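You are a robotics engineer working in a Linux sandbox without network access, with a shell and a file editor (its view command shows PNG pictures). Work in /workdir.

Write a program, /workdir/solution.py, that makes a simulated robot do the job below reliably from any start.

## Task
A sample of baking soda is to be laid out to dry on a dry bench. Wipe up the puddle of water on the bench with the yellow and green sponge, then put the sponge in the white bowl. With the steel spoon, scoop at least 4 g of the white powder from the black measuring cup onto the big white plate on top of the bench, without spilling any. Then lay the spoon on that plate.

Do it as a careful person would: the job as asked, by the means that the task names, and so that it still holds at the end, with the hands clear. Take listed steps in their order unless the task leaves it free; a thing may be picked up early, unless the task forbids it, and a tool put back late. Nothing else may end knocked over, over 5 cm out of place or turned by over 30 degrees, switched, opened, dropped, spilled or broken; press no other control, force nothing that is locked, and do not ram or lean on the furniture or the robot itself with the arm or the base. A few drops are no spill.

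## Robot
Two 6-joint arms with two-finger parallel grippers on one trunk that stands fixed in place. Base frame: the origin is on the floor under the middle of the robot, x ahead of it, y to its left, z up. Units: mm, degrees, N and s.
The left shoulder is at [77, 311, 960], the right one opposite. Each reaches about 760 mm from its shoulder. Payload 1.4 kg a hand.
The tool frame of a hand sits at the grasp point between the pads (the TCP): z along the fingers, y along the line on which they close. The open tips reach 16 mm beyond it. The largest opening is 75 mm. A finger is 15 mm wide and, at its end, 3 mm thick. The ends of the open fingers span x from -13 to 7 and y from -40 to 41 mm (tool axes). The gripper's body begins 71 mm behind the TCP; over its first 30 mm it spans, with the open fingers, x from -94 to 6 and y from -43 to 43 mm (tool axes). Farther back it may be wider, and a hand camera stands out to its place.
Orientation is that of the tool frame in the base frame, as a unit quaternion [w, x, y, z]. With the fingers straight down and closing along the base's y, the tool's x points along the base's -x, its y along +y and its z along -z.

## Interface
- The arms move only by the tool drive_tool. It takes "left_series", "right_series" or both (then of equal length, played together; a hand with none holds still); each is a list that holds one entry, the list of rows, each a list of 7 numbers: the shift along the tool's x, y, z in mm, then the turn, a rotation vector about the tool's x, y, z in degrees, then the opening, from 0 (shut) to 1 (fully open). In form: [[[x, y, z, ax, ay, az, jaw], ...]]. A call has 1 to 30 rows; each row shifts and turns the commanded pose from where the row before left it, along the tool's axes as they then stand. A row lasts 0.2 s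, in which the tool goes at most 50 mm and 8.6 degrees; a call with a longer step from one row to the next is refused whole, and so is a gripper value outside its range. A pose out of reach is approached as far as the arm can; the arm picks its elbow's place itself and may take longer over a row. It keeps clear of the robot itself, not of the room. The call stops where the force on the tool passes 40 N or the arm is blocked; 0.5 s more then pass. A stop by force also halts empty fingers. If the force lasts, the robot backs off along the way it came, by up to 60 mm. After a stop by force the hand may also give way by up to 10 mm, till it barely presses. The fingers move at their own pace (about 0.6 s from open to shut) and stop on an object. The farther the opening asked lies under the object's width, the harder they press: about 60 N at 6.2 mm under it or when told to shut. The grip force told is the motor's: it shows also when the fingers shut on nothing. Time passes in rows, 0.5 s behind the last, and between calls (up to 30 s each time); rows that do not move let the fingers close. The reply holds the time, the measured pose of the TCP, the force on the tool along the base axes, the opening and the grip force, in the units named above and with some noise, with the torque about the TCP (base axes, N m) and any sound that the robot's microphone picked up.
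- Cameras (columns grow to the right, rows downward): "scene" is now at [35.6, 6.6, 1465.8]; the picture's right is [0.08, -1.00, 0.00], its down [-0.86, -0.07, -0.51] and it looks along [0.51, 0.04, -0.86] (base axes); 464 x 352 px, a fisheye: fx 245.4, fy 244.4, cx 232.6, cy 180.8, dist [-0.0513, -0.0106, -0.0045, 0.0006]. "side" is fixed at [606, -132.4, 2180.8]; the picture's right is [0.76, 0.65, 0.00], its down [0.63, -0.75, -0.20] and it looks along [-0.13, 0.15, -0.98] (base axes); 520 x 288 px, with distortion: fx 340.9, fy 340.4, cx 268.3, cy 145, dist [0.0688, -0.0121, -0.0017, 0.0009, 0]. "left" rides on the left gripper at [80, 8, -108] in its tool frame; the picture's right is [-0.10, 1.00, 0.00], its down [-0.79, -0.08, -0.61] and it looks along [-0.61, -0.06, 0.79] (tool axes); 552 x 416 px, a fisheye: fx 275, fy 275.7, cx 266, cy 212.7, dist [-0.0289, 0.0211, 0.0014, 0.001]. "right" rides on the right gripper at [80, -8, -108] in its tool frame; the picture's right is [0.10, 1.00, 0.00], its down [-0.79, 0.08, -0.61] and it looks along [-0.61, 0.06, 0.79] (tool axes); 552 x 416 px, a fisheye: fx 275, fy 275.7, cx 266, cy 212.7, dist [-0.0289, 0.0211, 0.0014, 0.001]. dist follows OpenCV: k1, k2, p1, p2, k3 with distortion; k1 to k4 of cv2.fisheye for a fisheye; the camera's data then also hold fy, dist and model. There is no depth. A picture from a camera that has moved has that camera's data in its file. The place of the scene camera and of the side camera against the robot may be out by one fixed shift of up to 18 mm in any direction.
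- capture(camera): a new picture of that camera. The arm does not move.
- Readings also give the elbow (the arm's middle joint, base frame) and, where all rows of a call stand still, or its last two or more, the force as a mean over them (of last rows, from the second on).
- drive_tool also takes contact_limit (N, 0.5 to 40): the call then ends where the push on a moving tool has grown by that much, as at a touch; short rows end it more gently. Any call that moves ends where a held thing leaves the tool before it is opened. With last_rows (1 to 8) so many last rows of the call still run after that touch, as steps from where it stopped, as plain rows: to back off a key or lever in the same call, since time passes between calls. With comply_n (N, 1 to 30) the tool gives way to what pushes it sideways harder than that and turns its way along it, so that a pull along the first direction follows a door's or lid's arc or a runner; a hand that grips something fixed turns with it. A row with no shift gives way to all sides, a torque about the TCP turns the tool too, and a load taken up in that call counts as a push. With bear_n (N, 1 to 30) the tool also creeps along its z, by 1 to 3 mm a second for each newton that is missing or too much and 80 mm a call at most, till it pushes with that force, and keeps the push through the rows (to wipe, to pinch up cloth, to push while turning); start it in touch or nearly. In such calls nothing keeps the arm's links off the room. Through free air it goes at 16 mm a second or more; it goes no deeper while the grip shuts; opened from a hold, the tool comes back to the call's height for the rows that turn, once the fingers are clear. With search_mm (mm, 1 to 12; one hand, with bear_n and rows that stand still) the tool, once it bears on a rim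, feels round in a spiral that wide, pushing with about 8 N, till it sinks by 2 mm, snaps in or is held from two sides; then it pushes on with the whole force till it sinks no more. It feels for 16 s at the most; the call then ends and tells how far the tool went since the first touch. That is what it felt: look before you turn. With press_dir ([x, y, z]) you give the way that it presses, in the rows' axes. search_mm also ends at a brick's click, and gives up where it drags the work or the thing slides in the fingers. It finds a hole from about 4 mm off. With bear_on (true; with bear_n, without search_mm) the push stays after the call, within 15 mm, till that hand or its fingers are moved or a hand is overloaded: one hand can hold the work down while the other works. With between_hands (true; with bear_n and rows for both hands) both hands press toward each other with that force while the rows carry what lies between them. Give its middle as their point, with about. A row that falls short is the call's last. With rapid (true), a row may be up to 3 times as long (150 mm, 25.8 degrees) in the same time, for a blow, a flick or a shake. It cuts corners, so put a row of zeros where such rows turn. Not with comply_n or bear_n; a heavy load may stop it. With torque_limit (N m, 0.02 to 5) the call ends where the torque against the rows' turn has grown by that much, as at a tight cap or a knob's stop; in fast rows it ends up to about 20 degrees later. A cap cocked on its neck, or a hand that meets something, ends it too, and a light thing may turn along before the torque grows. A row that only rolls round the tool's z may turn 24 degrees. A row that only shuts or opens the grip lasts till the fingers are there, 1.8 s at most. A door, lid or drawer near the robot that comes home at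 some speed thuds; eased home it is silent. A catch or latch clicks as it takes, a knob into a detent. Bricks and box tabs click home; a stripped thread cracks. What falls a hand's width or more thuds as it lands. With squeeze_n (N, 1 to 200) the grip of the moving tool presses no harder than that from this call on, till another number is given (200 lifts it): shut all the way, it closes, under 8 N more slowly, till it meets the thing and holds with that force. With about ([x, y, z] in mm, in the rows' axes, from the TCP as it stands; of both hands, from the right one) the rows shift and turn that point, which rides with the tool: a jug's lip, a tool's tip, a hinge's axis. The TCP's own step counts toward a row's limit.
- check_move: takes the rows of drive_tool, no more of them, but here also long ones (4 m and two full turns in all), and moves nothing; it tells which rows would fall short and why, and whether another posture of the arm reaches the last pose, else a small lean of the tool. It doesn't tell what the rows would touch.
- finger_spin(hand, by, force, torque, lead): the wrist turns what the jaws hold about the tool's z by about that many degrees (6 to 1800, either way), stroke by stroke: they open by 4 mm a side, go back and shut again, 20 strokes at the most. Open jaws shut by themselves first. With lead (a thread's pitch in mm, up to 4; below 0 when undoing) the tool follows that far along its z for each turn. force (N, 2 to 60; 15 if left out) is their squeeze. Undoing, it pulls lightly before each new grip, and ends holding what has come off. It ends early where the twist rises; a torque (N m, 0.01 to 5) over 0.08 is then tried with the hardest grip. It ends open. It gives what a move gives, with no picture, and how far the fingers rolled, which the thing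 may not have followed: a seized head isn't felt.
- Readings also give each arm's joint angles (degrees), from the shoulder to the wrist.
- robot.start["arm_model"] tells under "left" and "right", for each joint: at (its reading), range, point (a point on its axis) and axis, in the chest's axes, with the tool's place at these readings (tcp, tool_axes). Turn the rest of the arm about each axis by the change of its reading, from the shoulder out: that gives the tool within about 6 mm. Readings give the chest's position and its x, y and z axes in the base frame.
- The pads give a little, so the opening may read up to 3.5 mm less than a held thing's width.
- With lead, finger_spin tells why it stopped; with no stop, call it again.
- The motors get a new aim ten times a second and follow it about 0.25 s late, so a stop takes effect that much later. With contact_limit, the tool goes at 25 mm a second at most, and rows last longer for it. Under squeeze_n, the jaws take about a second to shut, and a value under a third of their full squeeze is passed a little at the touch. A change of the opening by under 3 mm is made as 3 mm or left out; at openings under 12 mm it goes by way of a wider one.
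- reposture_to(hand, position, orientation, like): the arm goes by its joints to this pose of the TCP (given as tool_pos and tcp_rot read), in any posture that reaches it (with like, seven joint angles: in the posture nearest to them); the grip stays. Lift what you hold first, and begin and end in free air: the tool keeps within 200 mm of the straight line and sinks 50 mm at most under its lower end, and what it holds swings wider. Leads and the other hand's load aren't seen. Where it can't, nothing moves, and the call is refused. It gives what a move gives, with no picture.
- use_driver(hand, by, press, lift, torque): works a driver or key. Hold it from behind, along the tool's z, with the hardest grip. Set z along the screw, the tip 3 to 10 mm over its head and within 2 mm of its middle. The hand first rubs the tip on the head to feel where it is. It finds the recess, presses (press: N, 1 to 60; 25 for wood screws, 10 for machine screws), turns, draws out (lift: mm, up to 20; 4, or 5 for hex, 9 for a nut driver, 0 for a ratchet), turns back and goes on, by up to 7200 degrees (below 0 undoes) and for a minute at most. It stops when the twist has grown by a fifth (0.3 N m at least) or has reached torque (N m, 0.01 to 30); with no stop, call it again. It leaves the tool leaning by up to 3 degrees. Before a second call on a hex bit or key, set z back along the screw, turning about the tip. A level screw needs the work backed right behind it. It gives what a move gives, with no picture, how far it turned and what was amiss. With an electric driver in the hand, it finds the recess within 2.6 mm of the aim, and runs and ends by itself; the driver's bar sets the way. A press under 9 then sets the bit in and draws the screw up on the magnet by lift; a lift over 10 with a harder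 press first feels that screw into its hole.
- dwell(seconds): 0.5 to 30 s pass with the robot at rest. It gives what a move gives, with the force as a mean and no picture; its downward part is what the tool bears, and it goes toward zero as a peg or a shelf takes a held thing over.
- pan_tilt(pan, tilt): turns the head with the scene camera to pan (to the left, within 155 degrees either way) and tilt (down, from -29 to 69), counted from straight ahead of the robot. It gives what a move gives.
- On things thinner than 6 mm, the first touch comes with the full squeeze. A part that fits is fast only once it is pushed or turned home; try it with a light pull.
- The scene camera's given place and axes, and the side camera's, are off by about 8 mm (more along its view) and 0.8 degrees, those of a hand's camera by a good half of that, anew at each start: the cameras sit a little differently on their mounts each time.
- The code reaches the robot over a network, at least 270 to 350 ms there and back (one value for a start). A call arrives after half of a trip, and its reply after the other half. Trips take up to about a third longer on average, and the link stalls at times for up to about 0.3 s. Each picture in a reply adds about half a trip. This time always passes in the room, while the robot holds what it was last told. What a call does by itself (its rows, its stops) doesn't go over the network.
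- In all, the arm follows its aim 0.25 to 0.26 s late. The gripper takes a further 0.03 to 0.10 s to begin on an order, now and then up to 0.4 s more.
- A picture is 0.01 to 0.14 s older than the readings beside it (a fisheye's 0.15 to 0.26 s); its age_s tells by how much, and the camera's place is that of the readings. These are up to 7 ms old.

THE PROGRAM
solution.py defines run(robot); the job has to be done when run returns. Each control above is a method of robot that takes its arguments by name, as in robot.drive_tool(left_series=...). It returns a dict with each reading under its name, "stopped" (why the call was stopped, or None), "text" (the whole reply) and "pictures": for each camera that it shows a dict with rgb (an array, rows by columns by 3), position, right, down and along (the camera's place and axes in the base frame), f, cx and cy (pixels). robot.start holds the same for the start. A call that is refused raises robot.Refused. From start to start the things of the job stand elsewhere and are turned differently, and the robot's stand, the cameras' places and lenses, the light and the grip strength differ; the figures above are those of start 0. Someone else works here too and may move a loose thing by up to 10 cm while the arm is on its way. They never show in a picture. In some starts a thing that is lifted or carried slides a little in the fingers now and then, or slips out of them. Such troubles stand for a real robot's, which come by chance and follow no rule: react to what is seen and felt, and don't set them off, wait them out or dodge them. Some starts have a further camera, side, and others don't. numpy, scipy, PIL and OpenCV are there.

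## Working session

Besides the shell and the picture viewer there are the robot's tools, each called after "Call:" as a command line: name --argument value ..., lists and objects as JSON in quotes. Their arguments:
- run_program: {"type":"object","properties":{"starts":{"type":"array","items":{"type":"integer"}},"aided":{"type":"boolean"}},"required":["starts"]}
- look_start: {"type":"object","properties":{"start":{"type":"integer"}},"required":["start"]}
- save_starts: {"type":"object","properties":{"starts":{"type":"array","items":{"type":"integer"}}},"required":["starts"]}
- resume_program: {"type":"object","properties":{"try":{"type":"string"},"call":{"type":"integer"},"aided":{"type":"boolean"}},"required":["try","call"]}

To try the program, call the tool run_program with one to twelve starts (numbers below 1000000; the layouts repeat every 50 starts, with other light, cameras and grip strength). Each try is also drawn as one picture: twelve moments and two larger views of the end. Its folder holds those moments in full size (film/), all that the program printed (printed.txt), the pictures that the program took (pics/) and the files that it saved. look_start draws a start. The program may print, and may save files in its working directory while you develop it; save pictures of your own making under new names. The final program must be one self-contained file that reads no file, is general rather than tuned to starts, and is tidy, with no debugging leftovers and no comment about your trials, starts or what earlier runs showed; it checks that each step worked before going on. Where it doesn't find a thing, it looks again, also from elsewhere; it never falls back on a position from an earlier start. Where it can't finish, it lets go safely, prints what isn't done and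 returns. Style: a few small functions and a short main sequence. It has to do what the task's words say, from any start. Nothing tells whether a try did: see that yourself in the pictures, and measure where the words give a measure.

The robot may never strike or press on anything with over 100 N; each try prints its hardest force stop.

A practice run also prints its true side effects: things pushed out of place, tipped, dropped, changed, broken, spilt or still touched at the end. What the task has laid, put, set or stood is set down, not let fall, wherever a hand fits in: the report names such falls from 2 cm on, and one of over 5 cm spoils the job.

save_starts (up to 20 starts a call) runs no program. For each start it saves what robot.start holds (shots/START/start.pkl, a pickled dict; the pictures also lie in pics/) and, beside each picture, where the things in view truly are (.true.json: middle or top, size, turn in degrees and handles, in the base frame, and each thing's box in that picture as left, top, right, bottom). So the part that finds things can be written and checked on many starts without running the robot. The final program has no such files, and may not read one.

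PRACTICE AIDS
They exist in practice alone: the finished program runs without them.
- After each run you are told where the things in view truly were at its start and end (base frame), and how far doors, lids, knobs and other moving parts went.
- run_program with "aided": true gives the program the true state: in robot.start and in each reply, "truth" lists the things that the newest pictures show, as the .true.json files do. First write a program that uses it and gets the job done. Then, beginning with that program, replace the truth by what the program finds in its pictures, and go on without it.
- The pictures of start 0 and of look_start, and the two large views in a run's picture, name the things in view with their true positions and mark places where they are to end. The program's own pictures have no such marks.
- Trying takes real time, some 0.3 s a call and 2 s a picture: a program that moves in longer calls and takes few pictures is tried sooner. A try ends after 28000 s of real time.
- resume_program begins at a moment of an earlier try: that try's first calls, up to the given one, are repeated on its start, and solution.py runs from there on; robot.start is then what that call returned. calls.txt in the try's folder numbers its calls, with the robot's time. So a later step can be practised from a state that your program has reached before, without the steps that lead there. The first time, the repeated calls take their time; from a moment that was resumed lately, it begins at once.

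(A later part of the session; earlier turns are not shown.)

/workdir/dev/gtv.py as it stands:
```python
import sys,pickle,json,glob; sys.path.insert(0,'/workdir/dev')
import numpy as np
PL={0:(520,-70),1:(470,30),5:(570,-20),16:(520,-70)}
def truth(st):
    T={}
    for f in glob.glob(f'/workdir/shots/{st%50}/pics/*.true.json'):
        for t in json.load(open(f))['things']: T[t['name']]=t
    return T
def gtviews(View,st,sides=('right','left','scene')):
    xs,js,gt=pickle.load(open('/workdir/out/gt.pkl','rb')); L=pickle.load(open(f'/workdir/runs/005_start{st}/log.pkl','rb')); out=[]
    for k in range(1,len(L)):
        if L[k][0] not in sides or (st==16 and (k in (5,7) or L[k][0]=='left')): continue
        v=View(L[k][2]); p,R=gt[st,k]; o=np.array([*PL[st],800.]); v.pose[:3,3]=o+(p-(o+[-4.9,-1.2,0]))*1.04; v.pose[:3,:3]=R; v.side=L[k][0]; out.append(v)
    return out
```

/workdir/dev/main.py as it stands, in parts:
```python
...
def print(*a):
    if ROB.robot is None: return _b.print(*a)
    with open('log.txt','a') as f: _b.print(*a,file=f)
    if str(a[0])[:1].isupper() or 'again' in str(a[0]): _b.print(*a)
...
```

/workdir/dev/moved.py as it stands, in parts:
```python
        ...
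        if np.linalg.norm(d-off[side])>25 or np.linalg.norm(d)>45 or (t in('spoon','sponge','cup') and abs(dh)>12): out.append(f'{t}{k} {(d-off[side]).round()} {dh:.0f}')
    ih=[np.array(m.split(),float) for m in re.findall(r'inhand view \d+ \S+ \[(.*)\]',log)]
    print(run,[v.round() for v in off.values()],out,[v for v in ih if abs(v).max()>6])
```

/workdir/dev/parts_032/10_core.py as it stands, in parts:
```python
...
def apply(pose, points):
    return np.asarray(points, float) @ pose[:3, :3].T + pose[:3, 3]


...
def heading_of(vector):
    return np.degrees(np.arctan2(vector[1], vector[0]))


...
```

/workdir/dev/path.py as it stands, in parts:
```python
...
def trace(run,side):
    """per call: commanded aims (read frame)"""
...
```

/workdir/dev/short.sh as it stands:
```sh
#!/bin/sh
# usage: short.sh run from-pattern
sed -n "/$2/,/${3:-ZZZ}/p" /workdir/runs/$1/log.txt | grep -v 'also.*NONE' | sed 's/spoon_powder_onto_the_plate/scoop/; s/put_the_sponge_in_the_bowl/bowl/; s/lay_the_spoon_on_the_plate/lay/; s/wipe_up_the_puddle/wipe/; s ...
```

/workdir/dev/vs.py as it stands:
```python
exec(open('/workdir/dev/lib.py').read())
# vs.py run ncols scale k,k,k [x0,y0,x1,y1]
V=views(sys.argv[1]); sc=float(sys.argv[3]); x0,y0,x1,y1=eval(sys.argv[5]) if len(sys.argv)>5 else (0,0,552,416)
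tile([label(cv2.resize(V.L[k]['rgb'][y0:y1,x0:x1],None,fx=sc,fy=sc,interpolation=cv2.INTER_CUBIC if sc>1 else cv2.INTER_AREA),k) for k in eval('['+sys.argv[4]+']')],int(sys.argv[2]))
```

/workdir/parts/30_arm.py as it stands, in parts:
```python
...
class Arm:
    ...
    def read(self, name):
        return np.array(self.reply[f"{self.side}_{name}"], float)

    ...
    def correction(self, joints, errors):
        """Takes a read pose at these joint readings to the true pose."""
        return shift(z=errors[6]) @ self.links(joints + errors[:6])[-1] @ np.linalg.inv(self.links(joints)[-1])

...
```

View /workdir/out/a.png

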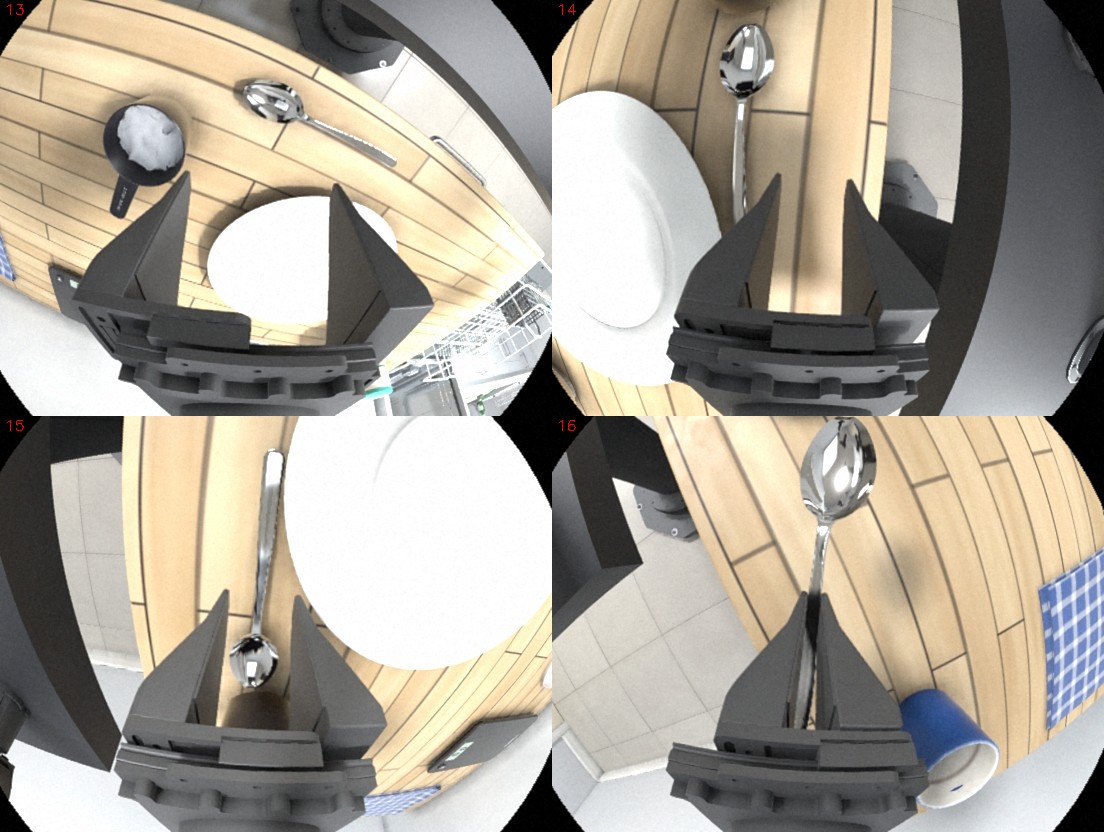

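```bash
cd /workdir; grep -H inhand runs/03[1-4]_*/log.txt runs/02[89]_*/log.txt runs/030_*/log.txt| sed 's/runs\///; s/\/log.txt://; s/  */ /g; s/inhand view//' | awk '{printf "%s | ", $0; if (NR%2==0) print ""}'; echo; grep -h -B1 -A3 "STOP" runs/*_start104/log.txt | cut -c1-170 | head -20; cat dev/sim.py
```

```text
031_start104  17 0.93 [ 2.4 -0.6 -2.9 0.1 1.8 0.1] | 031_start113  16 0.93 [ 2.5 -1.6 0.2 0. -0. -0.5] | 
032_start121  16 0.93 [ 3.7 -0.7 -7.1 1.1 1.3 0.8] | 032_start122  20 0.95 [-1.7 0.5 -1.1 -0.1 -0.4 0.1] | 
032_start124  16 0.99 [-0.6 -1.2 1. 0.1 3.1 -0.3] | 032_start125  15 0.85 [-0.4 -1.2 -0.7 0. 0.9 0.1] | 
032_start126  16 1.0 [-1.5 -0.4 -0.6 0.4 1.3 0.4] | 032_start127  16 0.99 [-1.9 -1.2 -0.3 0.3 2.2 0.1] | 
032_start128  15 0.96 [-1.4 -2.4 -0.3 -0.1 1.5 -0.1] | 032_start129  15 0.9 [ 1.8 -2.5 0.1 0.1 0. -0.9] | 
032_start130  15 0.89 [-1.8 -1.6 -1.4 0.1 2.7 -0.6] | 032_start131  15 1.0 [ 2.6 0.6 -8.7 3.2 5.4 1. ] | 
032_start131  18 0.97 [ 0.2 -0.8 6.1 0.4 -6.5 0.1] | 032_start132  15 0.86 [ 0. 0.1 0.2 0.4 1.1 -0.3] | 
032_start133  15 0.99 [ 2.4 -1.2 -2.5 0. 2.5 -0.3] | 033_start134  15 0.97 [-1.3 -2.2 3.9 0.2 -0.4 -0.3] | 
033_start135  15 0.85 [ 1.9 -3.3 3.2 -0.2 -1.5 -0.7] | 033_start136  15 0.96 [ 1.9 -2.2 -1.1 -0.3 0.2 -0.7] | 
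033_start137  15 0.91 [ 3.3 -0.7 -3.6 -0.8 1.3 -0.5] | 033_start138  19 0.98 [-1.7 0.4 -0.1 -0.2 0. -0. ] | 
033_start140  15 1.0 [-1.1 2.4 -7.7 5.2 9.1 0.6] | 033_start141  16 0.93 [-2.3 -0.1 -0.6 0.6 3.6 0.3] | 
033_start142  15 0.87 [ 2.3 -1.1 -2.1 0.3 1.8 -0.3] | 033_start142  19 0.93 [-6.6 1.4 4.1 1.1 0.7 0.6] | 
033_start143  18 0.97 [ 4.3 -0.4 -4.8 -1.3 2.4 -1. ] | 033_start145  16 0.99 [ 0. -0.4 2.2 -1. -0.6 -0.8] | 
033_start146  15 1.0 [ 0.3 -2.4 2.1 -2.4 -0.6 -1.1] | 033_start163  15 0.95 [ 0.8 -0.6 0.6 -0.1 0.3 -0.5] | 
034_start14  16 1.0 [-0.2 -1.8 -0.7 0.2 1.4 -0.5] | 034_start15  15 0.94 [ 2.4 0.1 -3.2 0.1 2. -0.7] | 
034_start20  15 0.99 [ 1.9 -0.5 -3.7 -1.4 2.5 -0.5] | 034_start4  16 0.93 [ 2.2 -2. -2.4 0.2 1. -0.3] | 
034_start42  16 0.98 [ -1.3 -4.8 -1.4 -24. 4.1 -2.7] | 034_start45  16 0.79 [ 1.7 6.3 -3.5 15.6 5. 2.6] | 

exec(open('/workdir/dev/lib.py').read())
import time,io,contextlib,traceback
class Sim:
    class Refused(Exception): pass
    def __init__(s,i,o):
        s.start=start(i); s.o=o; s.k={n:Arm(Fake(i),n) for n in ('left','right')}; s.aim={n:a.read_pose() for n,a in s.k.items()}
        s.r=dict(s.start); s.t=0; s.calls=0; s.worst={}; s.job=None; s.others=[(n,np.array(t['centre'][:2])*[1,1-2*MIRROR],min(t['size'][:2])/2+8,t['foot_top_z'][1]) for n,t in truth(i).items() if 'size' in t and n not in('sponge','used cereal bowl','spoon','measuring cup','dinner plate') and t['foot_top_z'][1]>830]; s.short=0; s.phase=''
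    def pan_tilt(s,**k): return s.r
    def drive_tool(s,**k):
        side='left' if 'left_series' in k else 'right'; rows=k[side+'_series'][0]; a=s.k[side]; assert 1<=len(rows)<=30; s.calls+=1
        arm=s.job.arms[side=='right']
        for r in rows:
            assert np.linalg.norm(r[:3])<=50 and np.linalg.norm(r[3:6])<=8.6,r
            s.aim[side]=p=s.aim[side]@shift(*r[:3])@turn(*r[3:6]); s.t+=.2
        s.t+=1
        s.r=dict(s.r); s.r['stopped']=None; s.r['time_s']=s.t
        s.r[side+'_finger_gap']=rows[-1][6]*75 or (47 if (side=='left')!=bool(MIRROR) else 8)
        return s.r
NAMES=dict(pick_up='pick_up',wipe_up_the_puddle='wipe',put_the_sponge_in_the_bowl='put_in_bowl',sight_spoon='sight_spoon',spoon_powder_onto_the_plate='spoon_powder',lay_the_spoon_on_the_plate='lay_spoon',park='park',locate='locate',approach='approach',look_at='look_at',is_put_away='check',set_down='set_down')
def follow_hook(sim):
    old=Arm.drive
    def drive(arm,aims,**k):
        old(arm,aims,**k)
        sim.r[arm.side+'_tool_pos']=arm.aim[:3,3]; sim.r[arm.side+'_tcp_rot']=np.roll(Rotation.from_matrix(arm.aim[:3,:3]).as_quat(),1)
        j=arm.solve0(arm.aim)
        if j is None: raise RuntimeError('sim: end pose unreachable')
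        sim.r[arm.side+'_joint angles']=np.insert(j,2,0)
        ph=[f.name for f in traceback.extract_stack() if f.name in NAMES]; ph=[NAMES[p] for p in ph]
        inner=ph[-1] if ph[-1] in('approach','look_at') else ''; ph=[p for p in ph if p not in('approach','look_at')][-1]
        J=Job.__new__(Job); J.places=sim.o
        def note(k,c):
            if c<sim.worst.get(k,99): sim.worst[k]=c
        for p in aims:
            p=arm.correction(arm.solve0(p),arm.errors)@p if arm.errors.any() else p
            pts=apply(p,HAND); c=J.clearance(pts,None if inner else {'put_in_bowl':'bowl','lay_spoon':'plate'}.get(ph)); note(ph+inner[:1],min(c,pts[:,2].min()-800+10))
            if ph=='put_in_bowl':
                b=sim.o['bowl']; r=np.linalg.norm(pts[:,:2]-b[:2,3],axis=1); W=np.array([[74,867],[71,850],[63,832],[50,816]]); W=np.vstack([np.linspace(u,v,8) for u,v in zip(W,W[1:])])
                note('bowlwall',np.linalg.norm(np.c_[r,pts[:,2]][:,None]-W,axis=-1).min())
            if arm.load:
                ld=apply(p@arm.held,BULKS[arm.load])
                if inner or ph in('pick_up','sight_spoon','locate'): note('held '+ph+inner[:1],min(J.clearance(ld),ld[:,2].min()-800+16))
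                pts=np.vstack([pts,ld])
            for nm,cx,rad,top in sim.others:
                note(nm,np.hypot(np.maximum(np.linalg.norm(pts[:,:2]-cx,axis=1)-rad,0),np.maximum(pts[:,2]-top,0)).min()-15)
            if arm.load=='spoon':
                note('handle '+ph+inner[:1],J.clearance(apply(p@arm.held,THINGS['spoon'][0][THINGS['spoon'][0][:,0]<-110]),'plate' if ph=='lay_spoon' and not inner else None)-5)
                if ph=='lay_spoon' and not inner: note('layroll',20-abs(np.degrees(np.arcsin((p@arm.held)[2,1]))))
                if ph=='spoon_powder' and not inner and (p@arm.held)[2,0]>-.4: note('tiproll',20-abs(np.degrees(np.arcsin((p@arm.held)[2,1]))))
            if arm.load=='spoon' and ph=='spoon_powder' and inner:
                sp=p@arm.held; note('roll',25-abs(np.degrees(np.arcsin(sp[2,1]))))
    return old,drive
Arm.FRICTION=np.zeros(6)
WERR=float(os.environ.get('WERR',0)); MIRROR=int(os.environ.get('MIRROR',0))
def solve0(a,p):
    e=a.errors; a.errors=0*e; a.LEAST_BEND=0; j=a.solve(p,-0.5); a.errors=e; del a.LEAST_BEND; return j
Arm.solve0=solve0
_init=Arm.__init__
def init(a,*k): _init(a,*k); a.errors[3]=WERR
Arm.__init__=init
class V0:
    pose=np.eye(4)
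    tones={'green':0}
    def sample(s,*a): return np.ones(1)
def trial(i,o,pud):
    global find,find_puddle,spoon_in_hand,powder_grams,spoon_on_plate,sponge_in_bowl
    powder_grams=lambda *a: 9; spoon_on_plate=sponge_in_bowl=lambda *a: True
    sim=Sim(i,o); old,Arm.drive=follow_hook(sim)
    Arm.look=lambda s,**k: V0()
    find=lambda v,t,n,r=0: o[t]; find_puddle=lambda *a: pud; spoon_in_hand=lambda v,t,h: h
    def survey(job,things,pan=0):
        sim.job=job
        for a in job.arms:
            if not a.load: job.park(a)
        job.places.update(o); job.places['puddle']=shift(*pud.mean(0))
    Job.survey=survey; Job.is_dry=lambda s,v: True
    t=time.time(); buf=io.StringIO()
    try:
        with contextlib.redirect_stdout(buf): run(sim)
        res='ok'
    except Exception as e: res=repr(e)+' '+str([f.name for f in traceback.extract_tb(e.__traceback__)][2:])
    Arm.drive=old
    msg=[l for l in buf.getvalue().splitlines() if 'not' in l.lower() or 'again' in l or 'Stop' in l]
    return res,msg,{k:round(v) for k,v in sim.worst.items() if v<10},round(sim.t),round(time.time()-t,1)
fp=find_puddle
def puddle(i,o):
    p=fp(View(start(i)['pictures']['scene']),shift(400),450)
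    c=p.mean(0) if p is not None and len(p)>500 else np.array([o['plate'][0,3]-140,o['plate'][1,3]+215,800])
    return c+block((-33,33),(-43,43),(0,0))
if __name__=='__main__':
    for i in eval(sys.argv[1]):
        o=layout(i); pud=puddle(i,o)
        if MIRROR: M=np.diag([1,-1,1,1.]); o={k:M@v@M for k,v in o.items()}; pud=pud*[1,-1,1]
        print(i,pud.mean(0)[:2].round(),*trial(i,o,pud),flush=True)grep: runs/02[89]_*/log.txt: No such file or directory
grep: runs/030_*/log.txt: No such file or directory
```

```bash
cd /workdir; dev/short.sh 034_start45 "find spoon" "About" | head -30; grep -l "left the tool\|slipped" runs/*/log.txt runs/*/printed.txt; python3 dev/vs.py 034_start45 2 1.2 15,16
```

```text
 find spoon view 13 [ 275.5 -113.2 800. -89.7] 0.73 0.95 OK
[72] 164s pick_up/approach r [278. -32. 868.] miss [2. 1. 1.] F [-2. -3. 0.] gap 34.3 
 also plate view 14 [462.2 -7.9 800. 2.4] 0.81 0.83 OK
 find spoon view 14 [ 254.1 -180.7 800. -92.1] 0.58 0.92 OK
[75] 172s pick_up/approach r [ 257. -103. 867.] miss [-0. -2. -0.] F [-1. -2. 0.] gap 34.3 
 also plate view 15 [461.6 -6.3 800. 1.9] 0.39 0.56 OK
 also cup view 15 [ 330.2 -208. 800. -161.3] 0.66 0.95 OK
 find spoon view 15 [ 254.4 -178.1 800. -91.9] 0.52 0.81 OK
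[78] 178s pick_up r [256. -98. 820.] miss [-1. -0. 1.] F [-0. -0. 1.] gap 34.3 
[82] 185s pick_up r [258. -96. 865.] miss [ 1. 3. -2.] F [-0. 0. -3.] gap 7.9 
[85] 195s scoop/sight_spoon r [ 335. -197. 906.] miss [ 0. -2. -0.] F [ 4. 0. -1.] gap 7.9 
 inhand view 16 0.79 [ 1.7 6.3 -3.5 15.6 5. 2.6]
[88] 202s scoop/approach r [ 343. -273. 900.] miss [-1. -1. -0.] F [ 3. -1. -2.] gap 7.9 
 also cup view 17 [ 327.6 -220.6 800. -57.3] 0.55 0.9 OK
 find cup view 17 [ 327.6 -220.6 800. -57.3] 0.55 0.9 OK
[91] 208s scoop/approach r [ 334. -278. 901.] miss [ 0. -0. 1.] F [ 3. -2. -1.] gap 7.9 
 also plate view 18 [458.3 -26.8 800. 14.4] 0.83 1.0 OK
 also cup view 18 [ 329.9 -221.3 800. -160. ] 0.56 0.92 OK
 find cup view 18 [ 329.9 -221.3 800. -160. ] 0.56 0.92 OK
[97] 238s scoop r [ 350. -308. 898.] miss [-0. -1. -2.] F [-2. 2. -2.] gap 7.9 
[100] 254s scoop/approach r [ 495. -125. 903.] miss [ 0. -0. 2.] F [-6. -0. -0.] gap 7.9 
 also plate view 19 [458.8 -11.7 800. 0.2] 0.89 1.0 OK
 find plate view 19 [458.8 -11.7 800. 0.2] 0.89 1.0 OK
[105] 273s scoop r [479. -12. 939.] miss [0. 3. 3.] F [2. 2. 1.] gap 7.6 
[108] 283s scoop r [ 499. -111. 899.] miss [ 1. -2. -1.] F [ 3. -1. 0.] gap 7.6 
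[110] 289s scoop/approach r [ 409. -111. 901.] miss [-1. 0. 1.] F [ 4. -0. -1.] gap 7.6 
 also plate view 20 [460.5 -9.8 800. 0.7] 0.86 1.0 OK
 also cup view 20 [ 331.8 -212.6 800. -161.2] 0.76 1.0 OK
 find plate view 20 [460.5 -9.8 800. 0.7] 0.86 1.0 OK
About 11 g of powder are on the plate.
runs/027_start104/log.txt
runs/034_start42/log.txt
runs/027_start104/printed.txt
runs/034_start42/printed.txt
```

View /workdir/out/a.png

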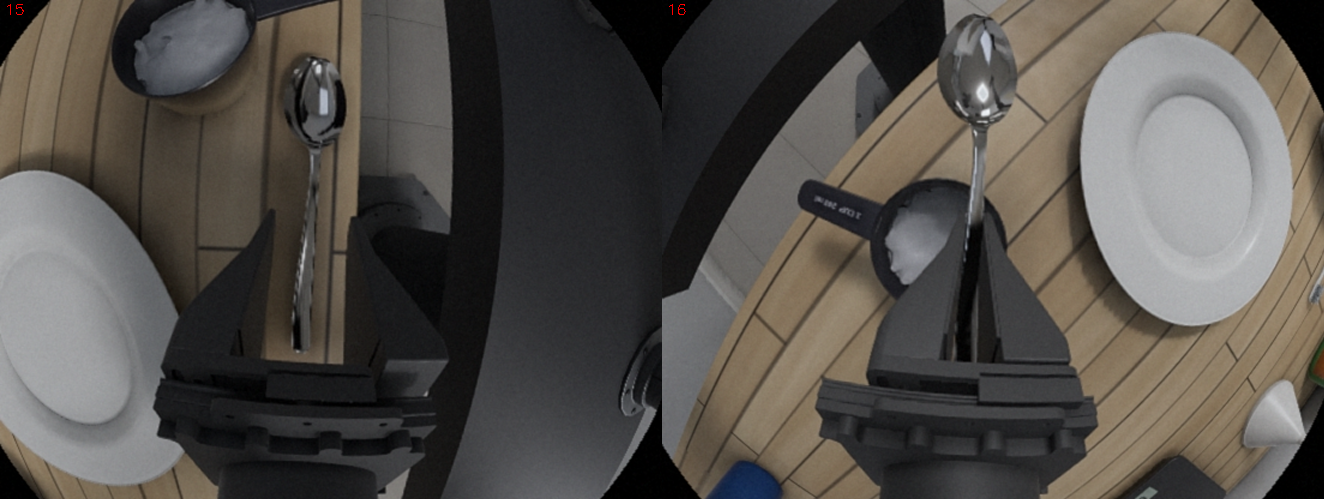

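```bash
cd /workdir; cat > dev/jumps.py <<'E'
import re,glob,sys,numpy as np
for f in sorted(glob.glob('/workdir/runs/*/log.txt')):
    last={}
    for l in open(f):
        m=re.match(r'\s+(find|also) (\w+) view (\d+) \[(.*?)\].*OK',l)
        if m:
            p=np.array(m[4].split(),float)
            if m[2] in last and np.linalg.norm(p[:2]-last[m[2]][:2])>25: print(f.split('/')[-2],m[1],m[2],m[3],last[m[2]][[0,1,3]],p[[0,1,3]])
            last[m[2]]=p
E
python3 dev/jumps.py; cat dev/inh.py; grep -h -B3 -A3 "slipped" runs/027_start104/log.txt | cut -c1-170
```

```text
026_start103 find bowl 8 [705.1 232.7  -0.8] [682.3 173.6   1.2]
026_start103 find plate 11 [563.   11.4  -0.6] [ 5.277e+02 -2.170e+01 -4.000e-01]
027_start110 find bowl 9 [710.3 292.3  -3.5] [676.  230.5   1.1]
027_start112 find bowl 16 [7.439e+02 1.755e+02 2.000e-01] [523.9  50.5   1.9]
027_start112 find bowl 17 [523.9  50.5   1.9] [525.7   6.4  -1.7]
027_start112 find bowl 20 [525.7   6.4  -1.7] [741.  180.4   9.8]
031_start104 also plate 3 [471.6  18.6   0. ] [483.8  42.2   1.5]
031_start112 also cup 16 [ 546.3 -232.5  -74.7] [ 571.6 -239.1  -74.6]
032_start124 also bowl 11 [7.191e+02 1.741e+02 2.000e-01] [570.7  53.1   3.2]
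032_start127 find plate 3 [ 5.072e+02 -3.720e+01  1.000e-01] [487.9 -20.6  -0. ]
032_start127 find plate 12 [ 4.903e+02 -2.120e+01  1.000e-01] [ 4.61e+02 -1.02e+01 -4.00e-01]
032_start129 also bowl 10 [721.3 229.2  -6.4] [570.8 109.3   1.4]
032_start130 also bowl 10 [730.3 180.2   0.8] [581.3  60.3 -13.1]
033_start140 also bowl 10 [733.  174.3   1.4] [580.9  53.4  -8.4]
033_start143 find plate 14 [ 5.641e+02 -6.400e+00  1.000e-01] [537.2   1.1   1.2]
033_start145 find plate 12 [ 4.918e+02 -8.200e+00  2.000e-01] [461.2  -8.6  -1.1]
033_start145 find cup 13 [ 361.  -207.5 -158.1] [ 329.6 -216.1 -160.4]
034_start14 find spoon 14 [ 329.4 -213.8  -89.5] [ 354.  -288.6  -89.5]
034_start4 find spoon 14 [234.9 -14.1 106. ] [264.4 -77.8 105.3]
034_start42 find spoon 14 [ 279.2 -211.   -89.1] [ 335.5 -221.   -86.8]
034_start45 find plate 11 [ 4.922e+02 -1.040e+01  4.000e-01] [461.8  -5.7  -1.3]
034_start45 find cup 12 [ 358.7 -207.5 -158.1] [ 329.5 -215.9 -160.4]
034_start45 find spoon 14 [ 275.5 -113.2  -89.7] [ 254.1 -180.7  -92.1]
exec(open('/workdir/dev/lib.py').read())
ims=[]
for a in sys.argv[1:]:
    run,k=a.split(':'); run=os.path.basename(glob.glob(f'/workdir/runs/*_start{run}')[0]); V=views(run); v=V[int(k)]
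    best=[0]; f0=fit_outline
    def fit_outline(*a):
        r=f0(*a); best[0]=max(best[0],r[1]); return r
    h=spoon_in_hand(v,v.tool,v.held); fit_outline=f0
    im=draw(v,apply(v.tool@(v.held if h is None else h),THINGS['spoon'][0])[::2],sc=1.5,col=(0,0,255) if h is None else (255,0,0))
    ims.append(label(im[:360,270:560],f'{a} {best[0]:.2f}'))
tile(ims,min(len(ims),5))
   find spoon view 15 [239.1 -18.8 800.  105.2] 0.46 0.85 OK
[53] 120s pick_up r [261. -97. 818.] miss [ 1. -1. -1.] F [-2.  1.  2.] gap 34.0 
[56] 125s pick_up r [261. -96. 865.] miss [ 1.  0. -2.] F [-0.  0.  0.] gap 0.0 stopped in row 6 (right hand): the held thing left the tool; the commanded pose is now the
Trying again, as the spoon slipped out of the fingers.
[58] 130s let_go r [261. -96. 930.] miss [-0.  0. -0.] F [-1. -1. -2.] gap 34.0 
[59] 136s pick_up/locate/look_at r [248.  -4. 960.] miss [-1. -0.  0.] F [-4. -9. -3.] gap 34.0 
   find spoon view 16 [243.  -18.6 800.  105.1] 0.69 0.99 OK
```

```bash
cd /workdir; diff runs/033_start134/solution.py runs/034_start42/solution.py | cut -c1-150 | head -120; for s in 14 4 20 15; do echo == $s; dev/short.sh 034_start$s "find cup" "inhand" | grep -v also | head -12; done
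```

```text
379,380c379,381
<     dark = inside & (ndimage.black_tophat(view.sample(points, view.tones["light"]), 21) > 0.25)
<     return cv2.HoughLinesP(dark.astype(np.uint8), 1, np.pi / 180, 50, minLineLength=66, maxLineGap=4) is not None
---
>     dark = 1.0 * (inside & (ndimage.black_tophat(view.sample(points, view.tones["light"]), 21) > 0.25))
>     return any(ndimage.uniform_filter1d(ndimage.rotate(dark, angle, order=0), 80, mode="constant").max() > 0.78
>                for angle in range(0, 180, 3))
698,699c699,701
<             if thing in self.places:
<                 yield self.places.pop(thing)
---
>             place = self.places.pop(thing, None)
>             if place is not None and distance(place, shift(*arm.points[0])) < 760:
>                 yield place
885,886c887,888
<                 return
<         raise Trouble("the bench is still wet")
---
>                 return True
>         return False
906,908c908,910
<             if grams > 1.6 * LEAST_GRAMS:
<                 return
<         raise Trouble("too little powder gets onto the plate")
---
>             if grams > 2 * LEAST_GRAMS:
>                 return True
>         return False
925a928
>         used = False
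932c935
<                     if work not in self.to_do and self.is_put_away(arm, tool):
---
>                     if used and self.is_put_away(arm, tool):
934c937
<                         return self.park(arm)
---
>                         break
936,937c939
<                 if work in self.to_do:
<                     work(arm)
---
>                 if not used and work(arm):
938a941
>                 used = True
942c945,947
<         raise Trouble(f"too much has gone wrong with the {tool}")
---
>         if work in self.to_do or put_away in self.to_do:
>             raise Trouble(f"the work with the {tool} has not come out right")
>         self.park(arm)
== 14
 find cup view 12 [ 522.4 -320.6 800. -148.7] 0.75 0.99 OK
[67] 163s pick_up/locate/look_at r [ 344. -201. 960.] miss [ 0. 0. -0.] F [5. 1. 1.] gap 75.1 
 find spoon view 13 [ 329.4 -213.8 800. -89.5] 0.73 0.96 OK
[72] 175s pick_up/approach r [ 328. -134. 867.] miss [-0. -1. 0.] F [-1. -1. 1.] gap 34.3 
 find spoon view 14 [ 354. -288.6 800. -89.5] 0.64 1.0 OK
[75] 183s pick_up/approach r [ 353. -209. 867.] miss [-0. -1. 0.] F [-0. 0. 1.] gap 34.3 
 find spoon view 15 [ 353.2 -288.9 800. -90.1] 0.73 0.97 OK
[78] 190s pick_up r [ 353. -211. 818.] miss [-1. -2. -0.] F [-1. -0. 1.] gap 34.3 
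[82] 197s pick_up r [ 355. -209. 864.] miss [ 2. 0. -2.] F [-0. -0. -3.] gap 7.8 
[85] 209s scoop/sight_spoon r [ 419. -367. 904.] miss [ 1. -0. 0.] F [-3. 3. -1.] gap 7.8 
 inhand view 16 1.0 [-0.2 -1.8 -0.7 0.2 1.4 -0.5]
 find cup view 17 [ 524. -319.5 800. -148.4] 0.73 0.97 OK
== 4
 find cup view 12 [ 437. -190.3 800. -86.6] 0.72 1.0 OK
[66] 159s pick_up/locate/look_at r [257. 2. 960.] miss [-3. -1. -0.] F [3. 4. 1.] gap 75.1 
 find spoon view 13 [234.9 -14.1 800. 106. ] 0.59 0.97 OK
[72] 175s pick_up/approach r [257. -92. 866.] miss [-0. -1. -1.] F [-0. 0. 2.] gap 34.0 
 find spoon view 14 [264.4 -77.8 800. 105.3] 0.58 0.9 OK
[75] 182s pick_up/approach r [ 286. -155. 867.] miss [ 1. -0. 0.] F [ 0. -0. 2.] gap 34.0 
 find spoon view 15 [265.1 -79.4 800. 105.5] 0.69 0.95 OK
[78] 189s pick_up r [ 286. -156. 819.] miss [-0. 0. -0.] F [-0. -0. 2.] gap 34.0 
[82] 196s pick_up r [ 288. -157. 866.] miss [ 1. -0. -1.] F [-0. 0. -3.] gap 8.1 
[84] 202s scoop/sight_spoon r [ 348. -295. 902.] miss [ 1. 0. -1.] F [-4. 2. -1.] gap 8.1 
 inhand view 16 0.93 [ 2.2 -2. -2.4 0.2 1. -0.3]
 find cup view 17 [ 437.2 -190.1 800. -87.9] 0.67 0.97 OK
== 20
 find cup view 12 [ 378.2 -285.9 800. 12.3] 0.72 1.0 OK
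[66] 146s pick_up/locate/look_at r [ 273. -194. 960.] miss [1. 1. 0.] F [4. 1. 1.] gap 75.1 
 find spoon view 13 [ 270.8 -180.9 800. 98.6] 0.67 0.94 OK
[71] 159s pick_up/approach r [ 282. -261. 868.] miss [-1. -1. 1.] F [0. 0. 2.] gap 34.2 
 find spoon view 14 [ 269.9 -184.9 800. 98.5] 0.63 0.89 OK
[74] 166s pick_up r [ 281. -265. 818.] miss [-1. -1. -1.] F [-0. 0. 2.] gap 34.2 
[78] 173s pick_up r [ 284. -266. 867.] miss [ 2. -2. 0.] F [ 0. 0. -2.] gap 8.1 
[80] 178s scoop/sight_spoon r [ 267. -496. 903.] miss [-1. -1. -1.] F [0. 3. 0.] gap 8.1 
 inhand view 15 0.99 [ 1.9 -0.5 -3.7 -1.4 2.5 -0.5]
 find cup view 16 [ 376.4 -282.6 800. 12.3] 0.68 0.97 OK
[89] 216s scoop r [ 376. -374. 901.] miss [-1. -2. -1.] F [-2. 3. -1.] gap 8.1 
[91] 224s scoop/approach r [ 484. -181. 904.] miss [ 1. -0. 1.] F [-2. 1. -0.] gap 8.1 
== 15
 find cup view 12 [ 431.7 -189.6 800. -89.8] 0.72 0.99 OK
[66] 154s pick_up/locate/look_at r [307. 29. 960.] miss [ 0. -0. 1.] F [-4. -5. -1.] gap 75.0 
 find spoon view 13 [315. 37. 800. 94.7] 0.69 0.99 OK
[72] 170s pick_up/approach r [321. -44. 866.] miss [-1. -1. -1.] F [0. 1. 2.] gap 34.2 
 find spoon view 14 [319.1 34.3 800. 94.3] 0.64 0.99 OK
[75] 177s pick_up r [326. -46. 819.] miss [ 1. -1. -0.] F [-0. -0. 2.] gap 34.2 
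[79] 184s pick_up r [325. -47. 865.] miss [ 0. -2. -2.] F [-0. 1. -3.] gap 8.1 
[81] 190s scoop/sight_spoon r [ 336. -364. 901.] miss [ 2. 0. -3.] F [-3. 3. -1.] gap 8.1 
 inhand view 15 0.94 [ 2.4 0.1 -3.2 0.1 2. -0.7]
 find cup view 16 [ 431.7 -187.4 800. -90.9] 0.66 0.97 OK
[90] 227s scoop r [ 445. -278. 903.] miss [ 1. -1. -0.] F [-4. 1. -0.] gap 8.1 
[93] 241s scoop/approach r [533. -85. 904.] miss [-1. -0. 1.] F [-1. -1. -0.] gap 8.1 
```

```bash
cd /workdir; cat > dev/t30.py <<'E'
exec(open('/workdir/dev/path.py').read().split("if __name__")[0])
a,T=trace('034_start42','right')
def fingers(gap):
    return np.array([(x, side * (gap / 2 + 3 + back / 3), 16 - back) for back in range(0, 61, 6) for side in (-1, 1) for x in np.linspace(-13 - 0.67 * back, 7, 4)])
for n in (81,82,83,84,85):
    t=T[n]; p=a.correction(t['joints'],t['view']['errors'])@t['read']
    P=apply(p,fingers(34)); side=np.linalg.norm(P[:,:2]-[468,-69],axis=1)-135.5; ab=P[:,2]-824
    d=np.hypot(np.maximum(side,0),np.maximum(ab,0))+np.minimum(np.maximum(side,ab),0)
    print(n,p[:3,3],heading_of(p[:3,0]),np.degrees(np.arcsin(p[2,0])),np.degrees(np.arcsin(p[2,1])),d.min(),fingers(34)[d.argmin()],t['F'])
E
python3 dev/t30.py; cat dev/lib.py | head -40
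```

```text
81 [ 329.9 -146.1  830.4] -77.27567831434122 20.961834590693304 -0.29032047401931654 -4.74679558583432 [-21. -24.   4.] [-0.8 -0.8  7.1]
82 [ 329.9 -146.2  830.4] -77.27567831434122 20.961834590693304 -0.29032047401931654 -4.746645529485818 [-21. -24.   4.] [-1.2 -0.5  7. ]
83 [ 330.4 -147.4  823.6] -77.05730356280664 21.84121251460667 0.2015809908412284 -7.9374381403172265 [-25.1 -26.   -2. ] [-0.1 -0.6  4.2]
84 [ 330.4 -147.4  823.6] -77.05730356280664 21.84121251460667 0.2015809908412284 -7.9374381403172265 [-25.1 -26.   -2. ] [-0.5 -0.3  4.5]
85 [ 332.5 -142.9  865.3] -77.54616530625601 20.639952986472 -0.3645753205342499 21.822747619947336 [-13. -20.  16.] [ 0.2  1.  -2.5]
import sys,pickle,json,glob,os; sys.path.insert(0,'/workdir/dev')
for f in sorted(glob.glob('/workdir/parts/[0-4]*.py')): exec(compile(open(f).read(),f,'exec'))
from gtv import truth
np.set_printoptions(precision=1,suppress=True,linewidth=170)
def start(i): return pickle.load(open(f'/workdir/shots/{i}/start.pkl','rb'))
def tile(ims,n,path='/workdir/out/a.png'):
    H=max(i.shape[0] for i in ims);W=max(i.shape[1] for i in ims); rows=(len(ims)+n-1)//n
    M=np.zeros((rows*H,n*W,3),np.uint8)
    for k,im in enumerate(ims):
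        if im.ndim==2: im=np.dstack([im]*3)
        M[k//n*H:k//n*H+im.shape[0],k%n*W:k%n*W+im.shape[1]]=np.clip(im,0,255)
    cv2.imwrite(path,M[...,::-1])
def label(im,s):
    im=np.ascontiguousarray(np.clip(im,0,255).astype(np.uint8)); cv2.putText(im,str(s),(4,14),0,0.5,(255,0,0),1); return im
def up(im): return np.ascontiguousarray(im.swapaxes(0,1)[::-1,::-1])   # plan: x up, y left
class Fake:
    def __init__(s,i): s.start=start(i)
def layout(i):
    T=truth(i); o={}
    t=T.get('spoon'); o['spoon']=None if t is None else shift(*t['centre'][:2],800)@turn(z=t['yaw'])@shift(63)
    t=T.get('measuring cup'); o['cup']=None if t is None else shift(*t['centre'][:2],800)@turn(z=t['yaw'])@shift(-29.5)
    for k,n in (('plate','dinner plate'),('bowl','used cereal bowl'),('sponge','sponge')):
        t=T.get(n); o[k]=None if t is None else shift(*t['centre'][:2],800)@turn(z=t.get('yaw',0) or 0)
    return o
def replay(run,quiet=True):
    """Re-runs a try's own program on its record; gives its namespace (LOG holds the views)."""
    import io,contextlib
    ns={}; exec(compile(open(f'/workdir/runs/{run}/solution.py').read(),f'/workdir/runs/{run}/solution.py','exec'),ns)
    with contextlib.redirect_stdout(io.StringIO() if quiet else sys.stdout):
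        try: ns['run'](ns['Rec'](None,run,10**6))
        except Exception as e: print('replay ended:',repr(e),file=sys.stderr)
    return ns
def views(run):
    f=f'/workdir/out/views_{run}.pkl'
    if not os.path.exists(f):
        p=f'/workdir/runs/{run}/log.pkl'
        L=pickle.load(open(p,'rb')) if os.path.exists(p) else replay(run)['LOG']
        pickle.dump(L,open(f,'wb'))
    return Views(pickle.load(open(f,'rb')))
class Views:
```

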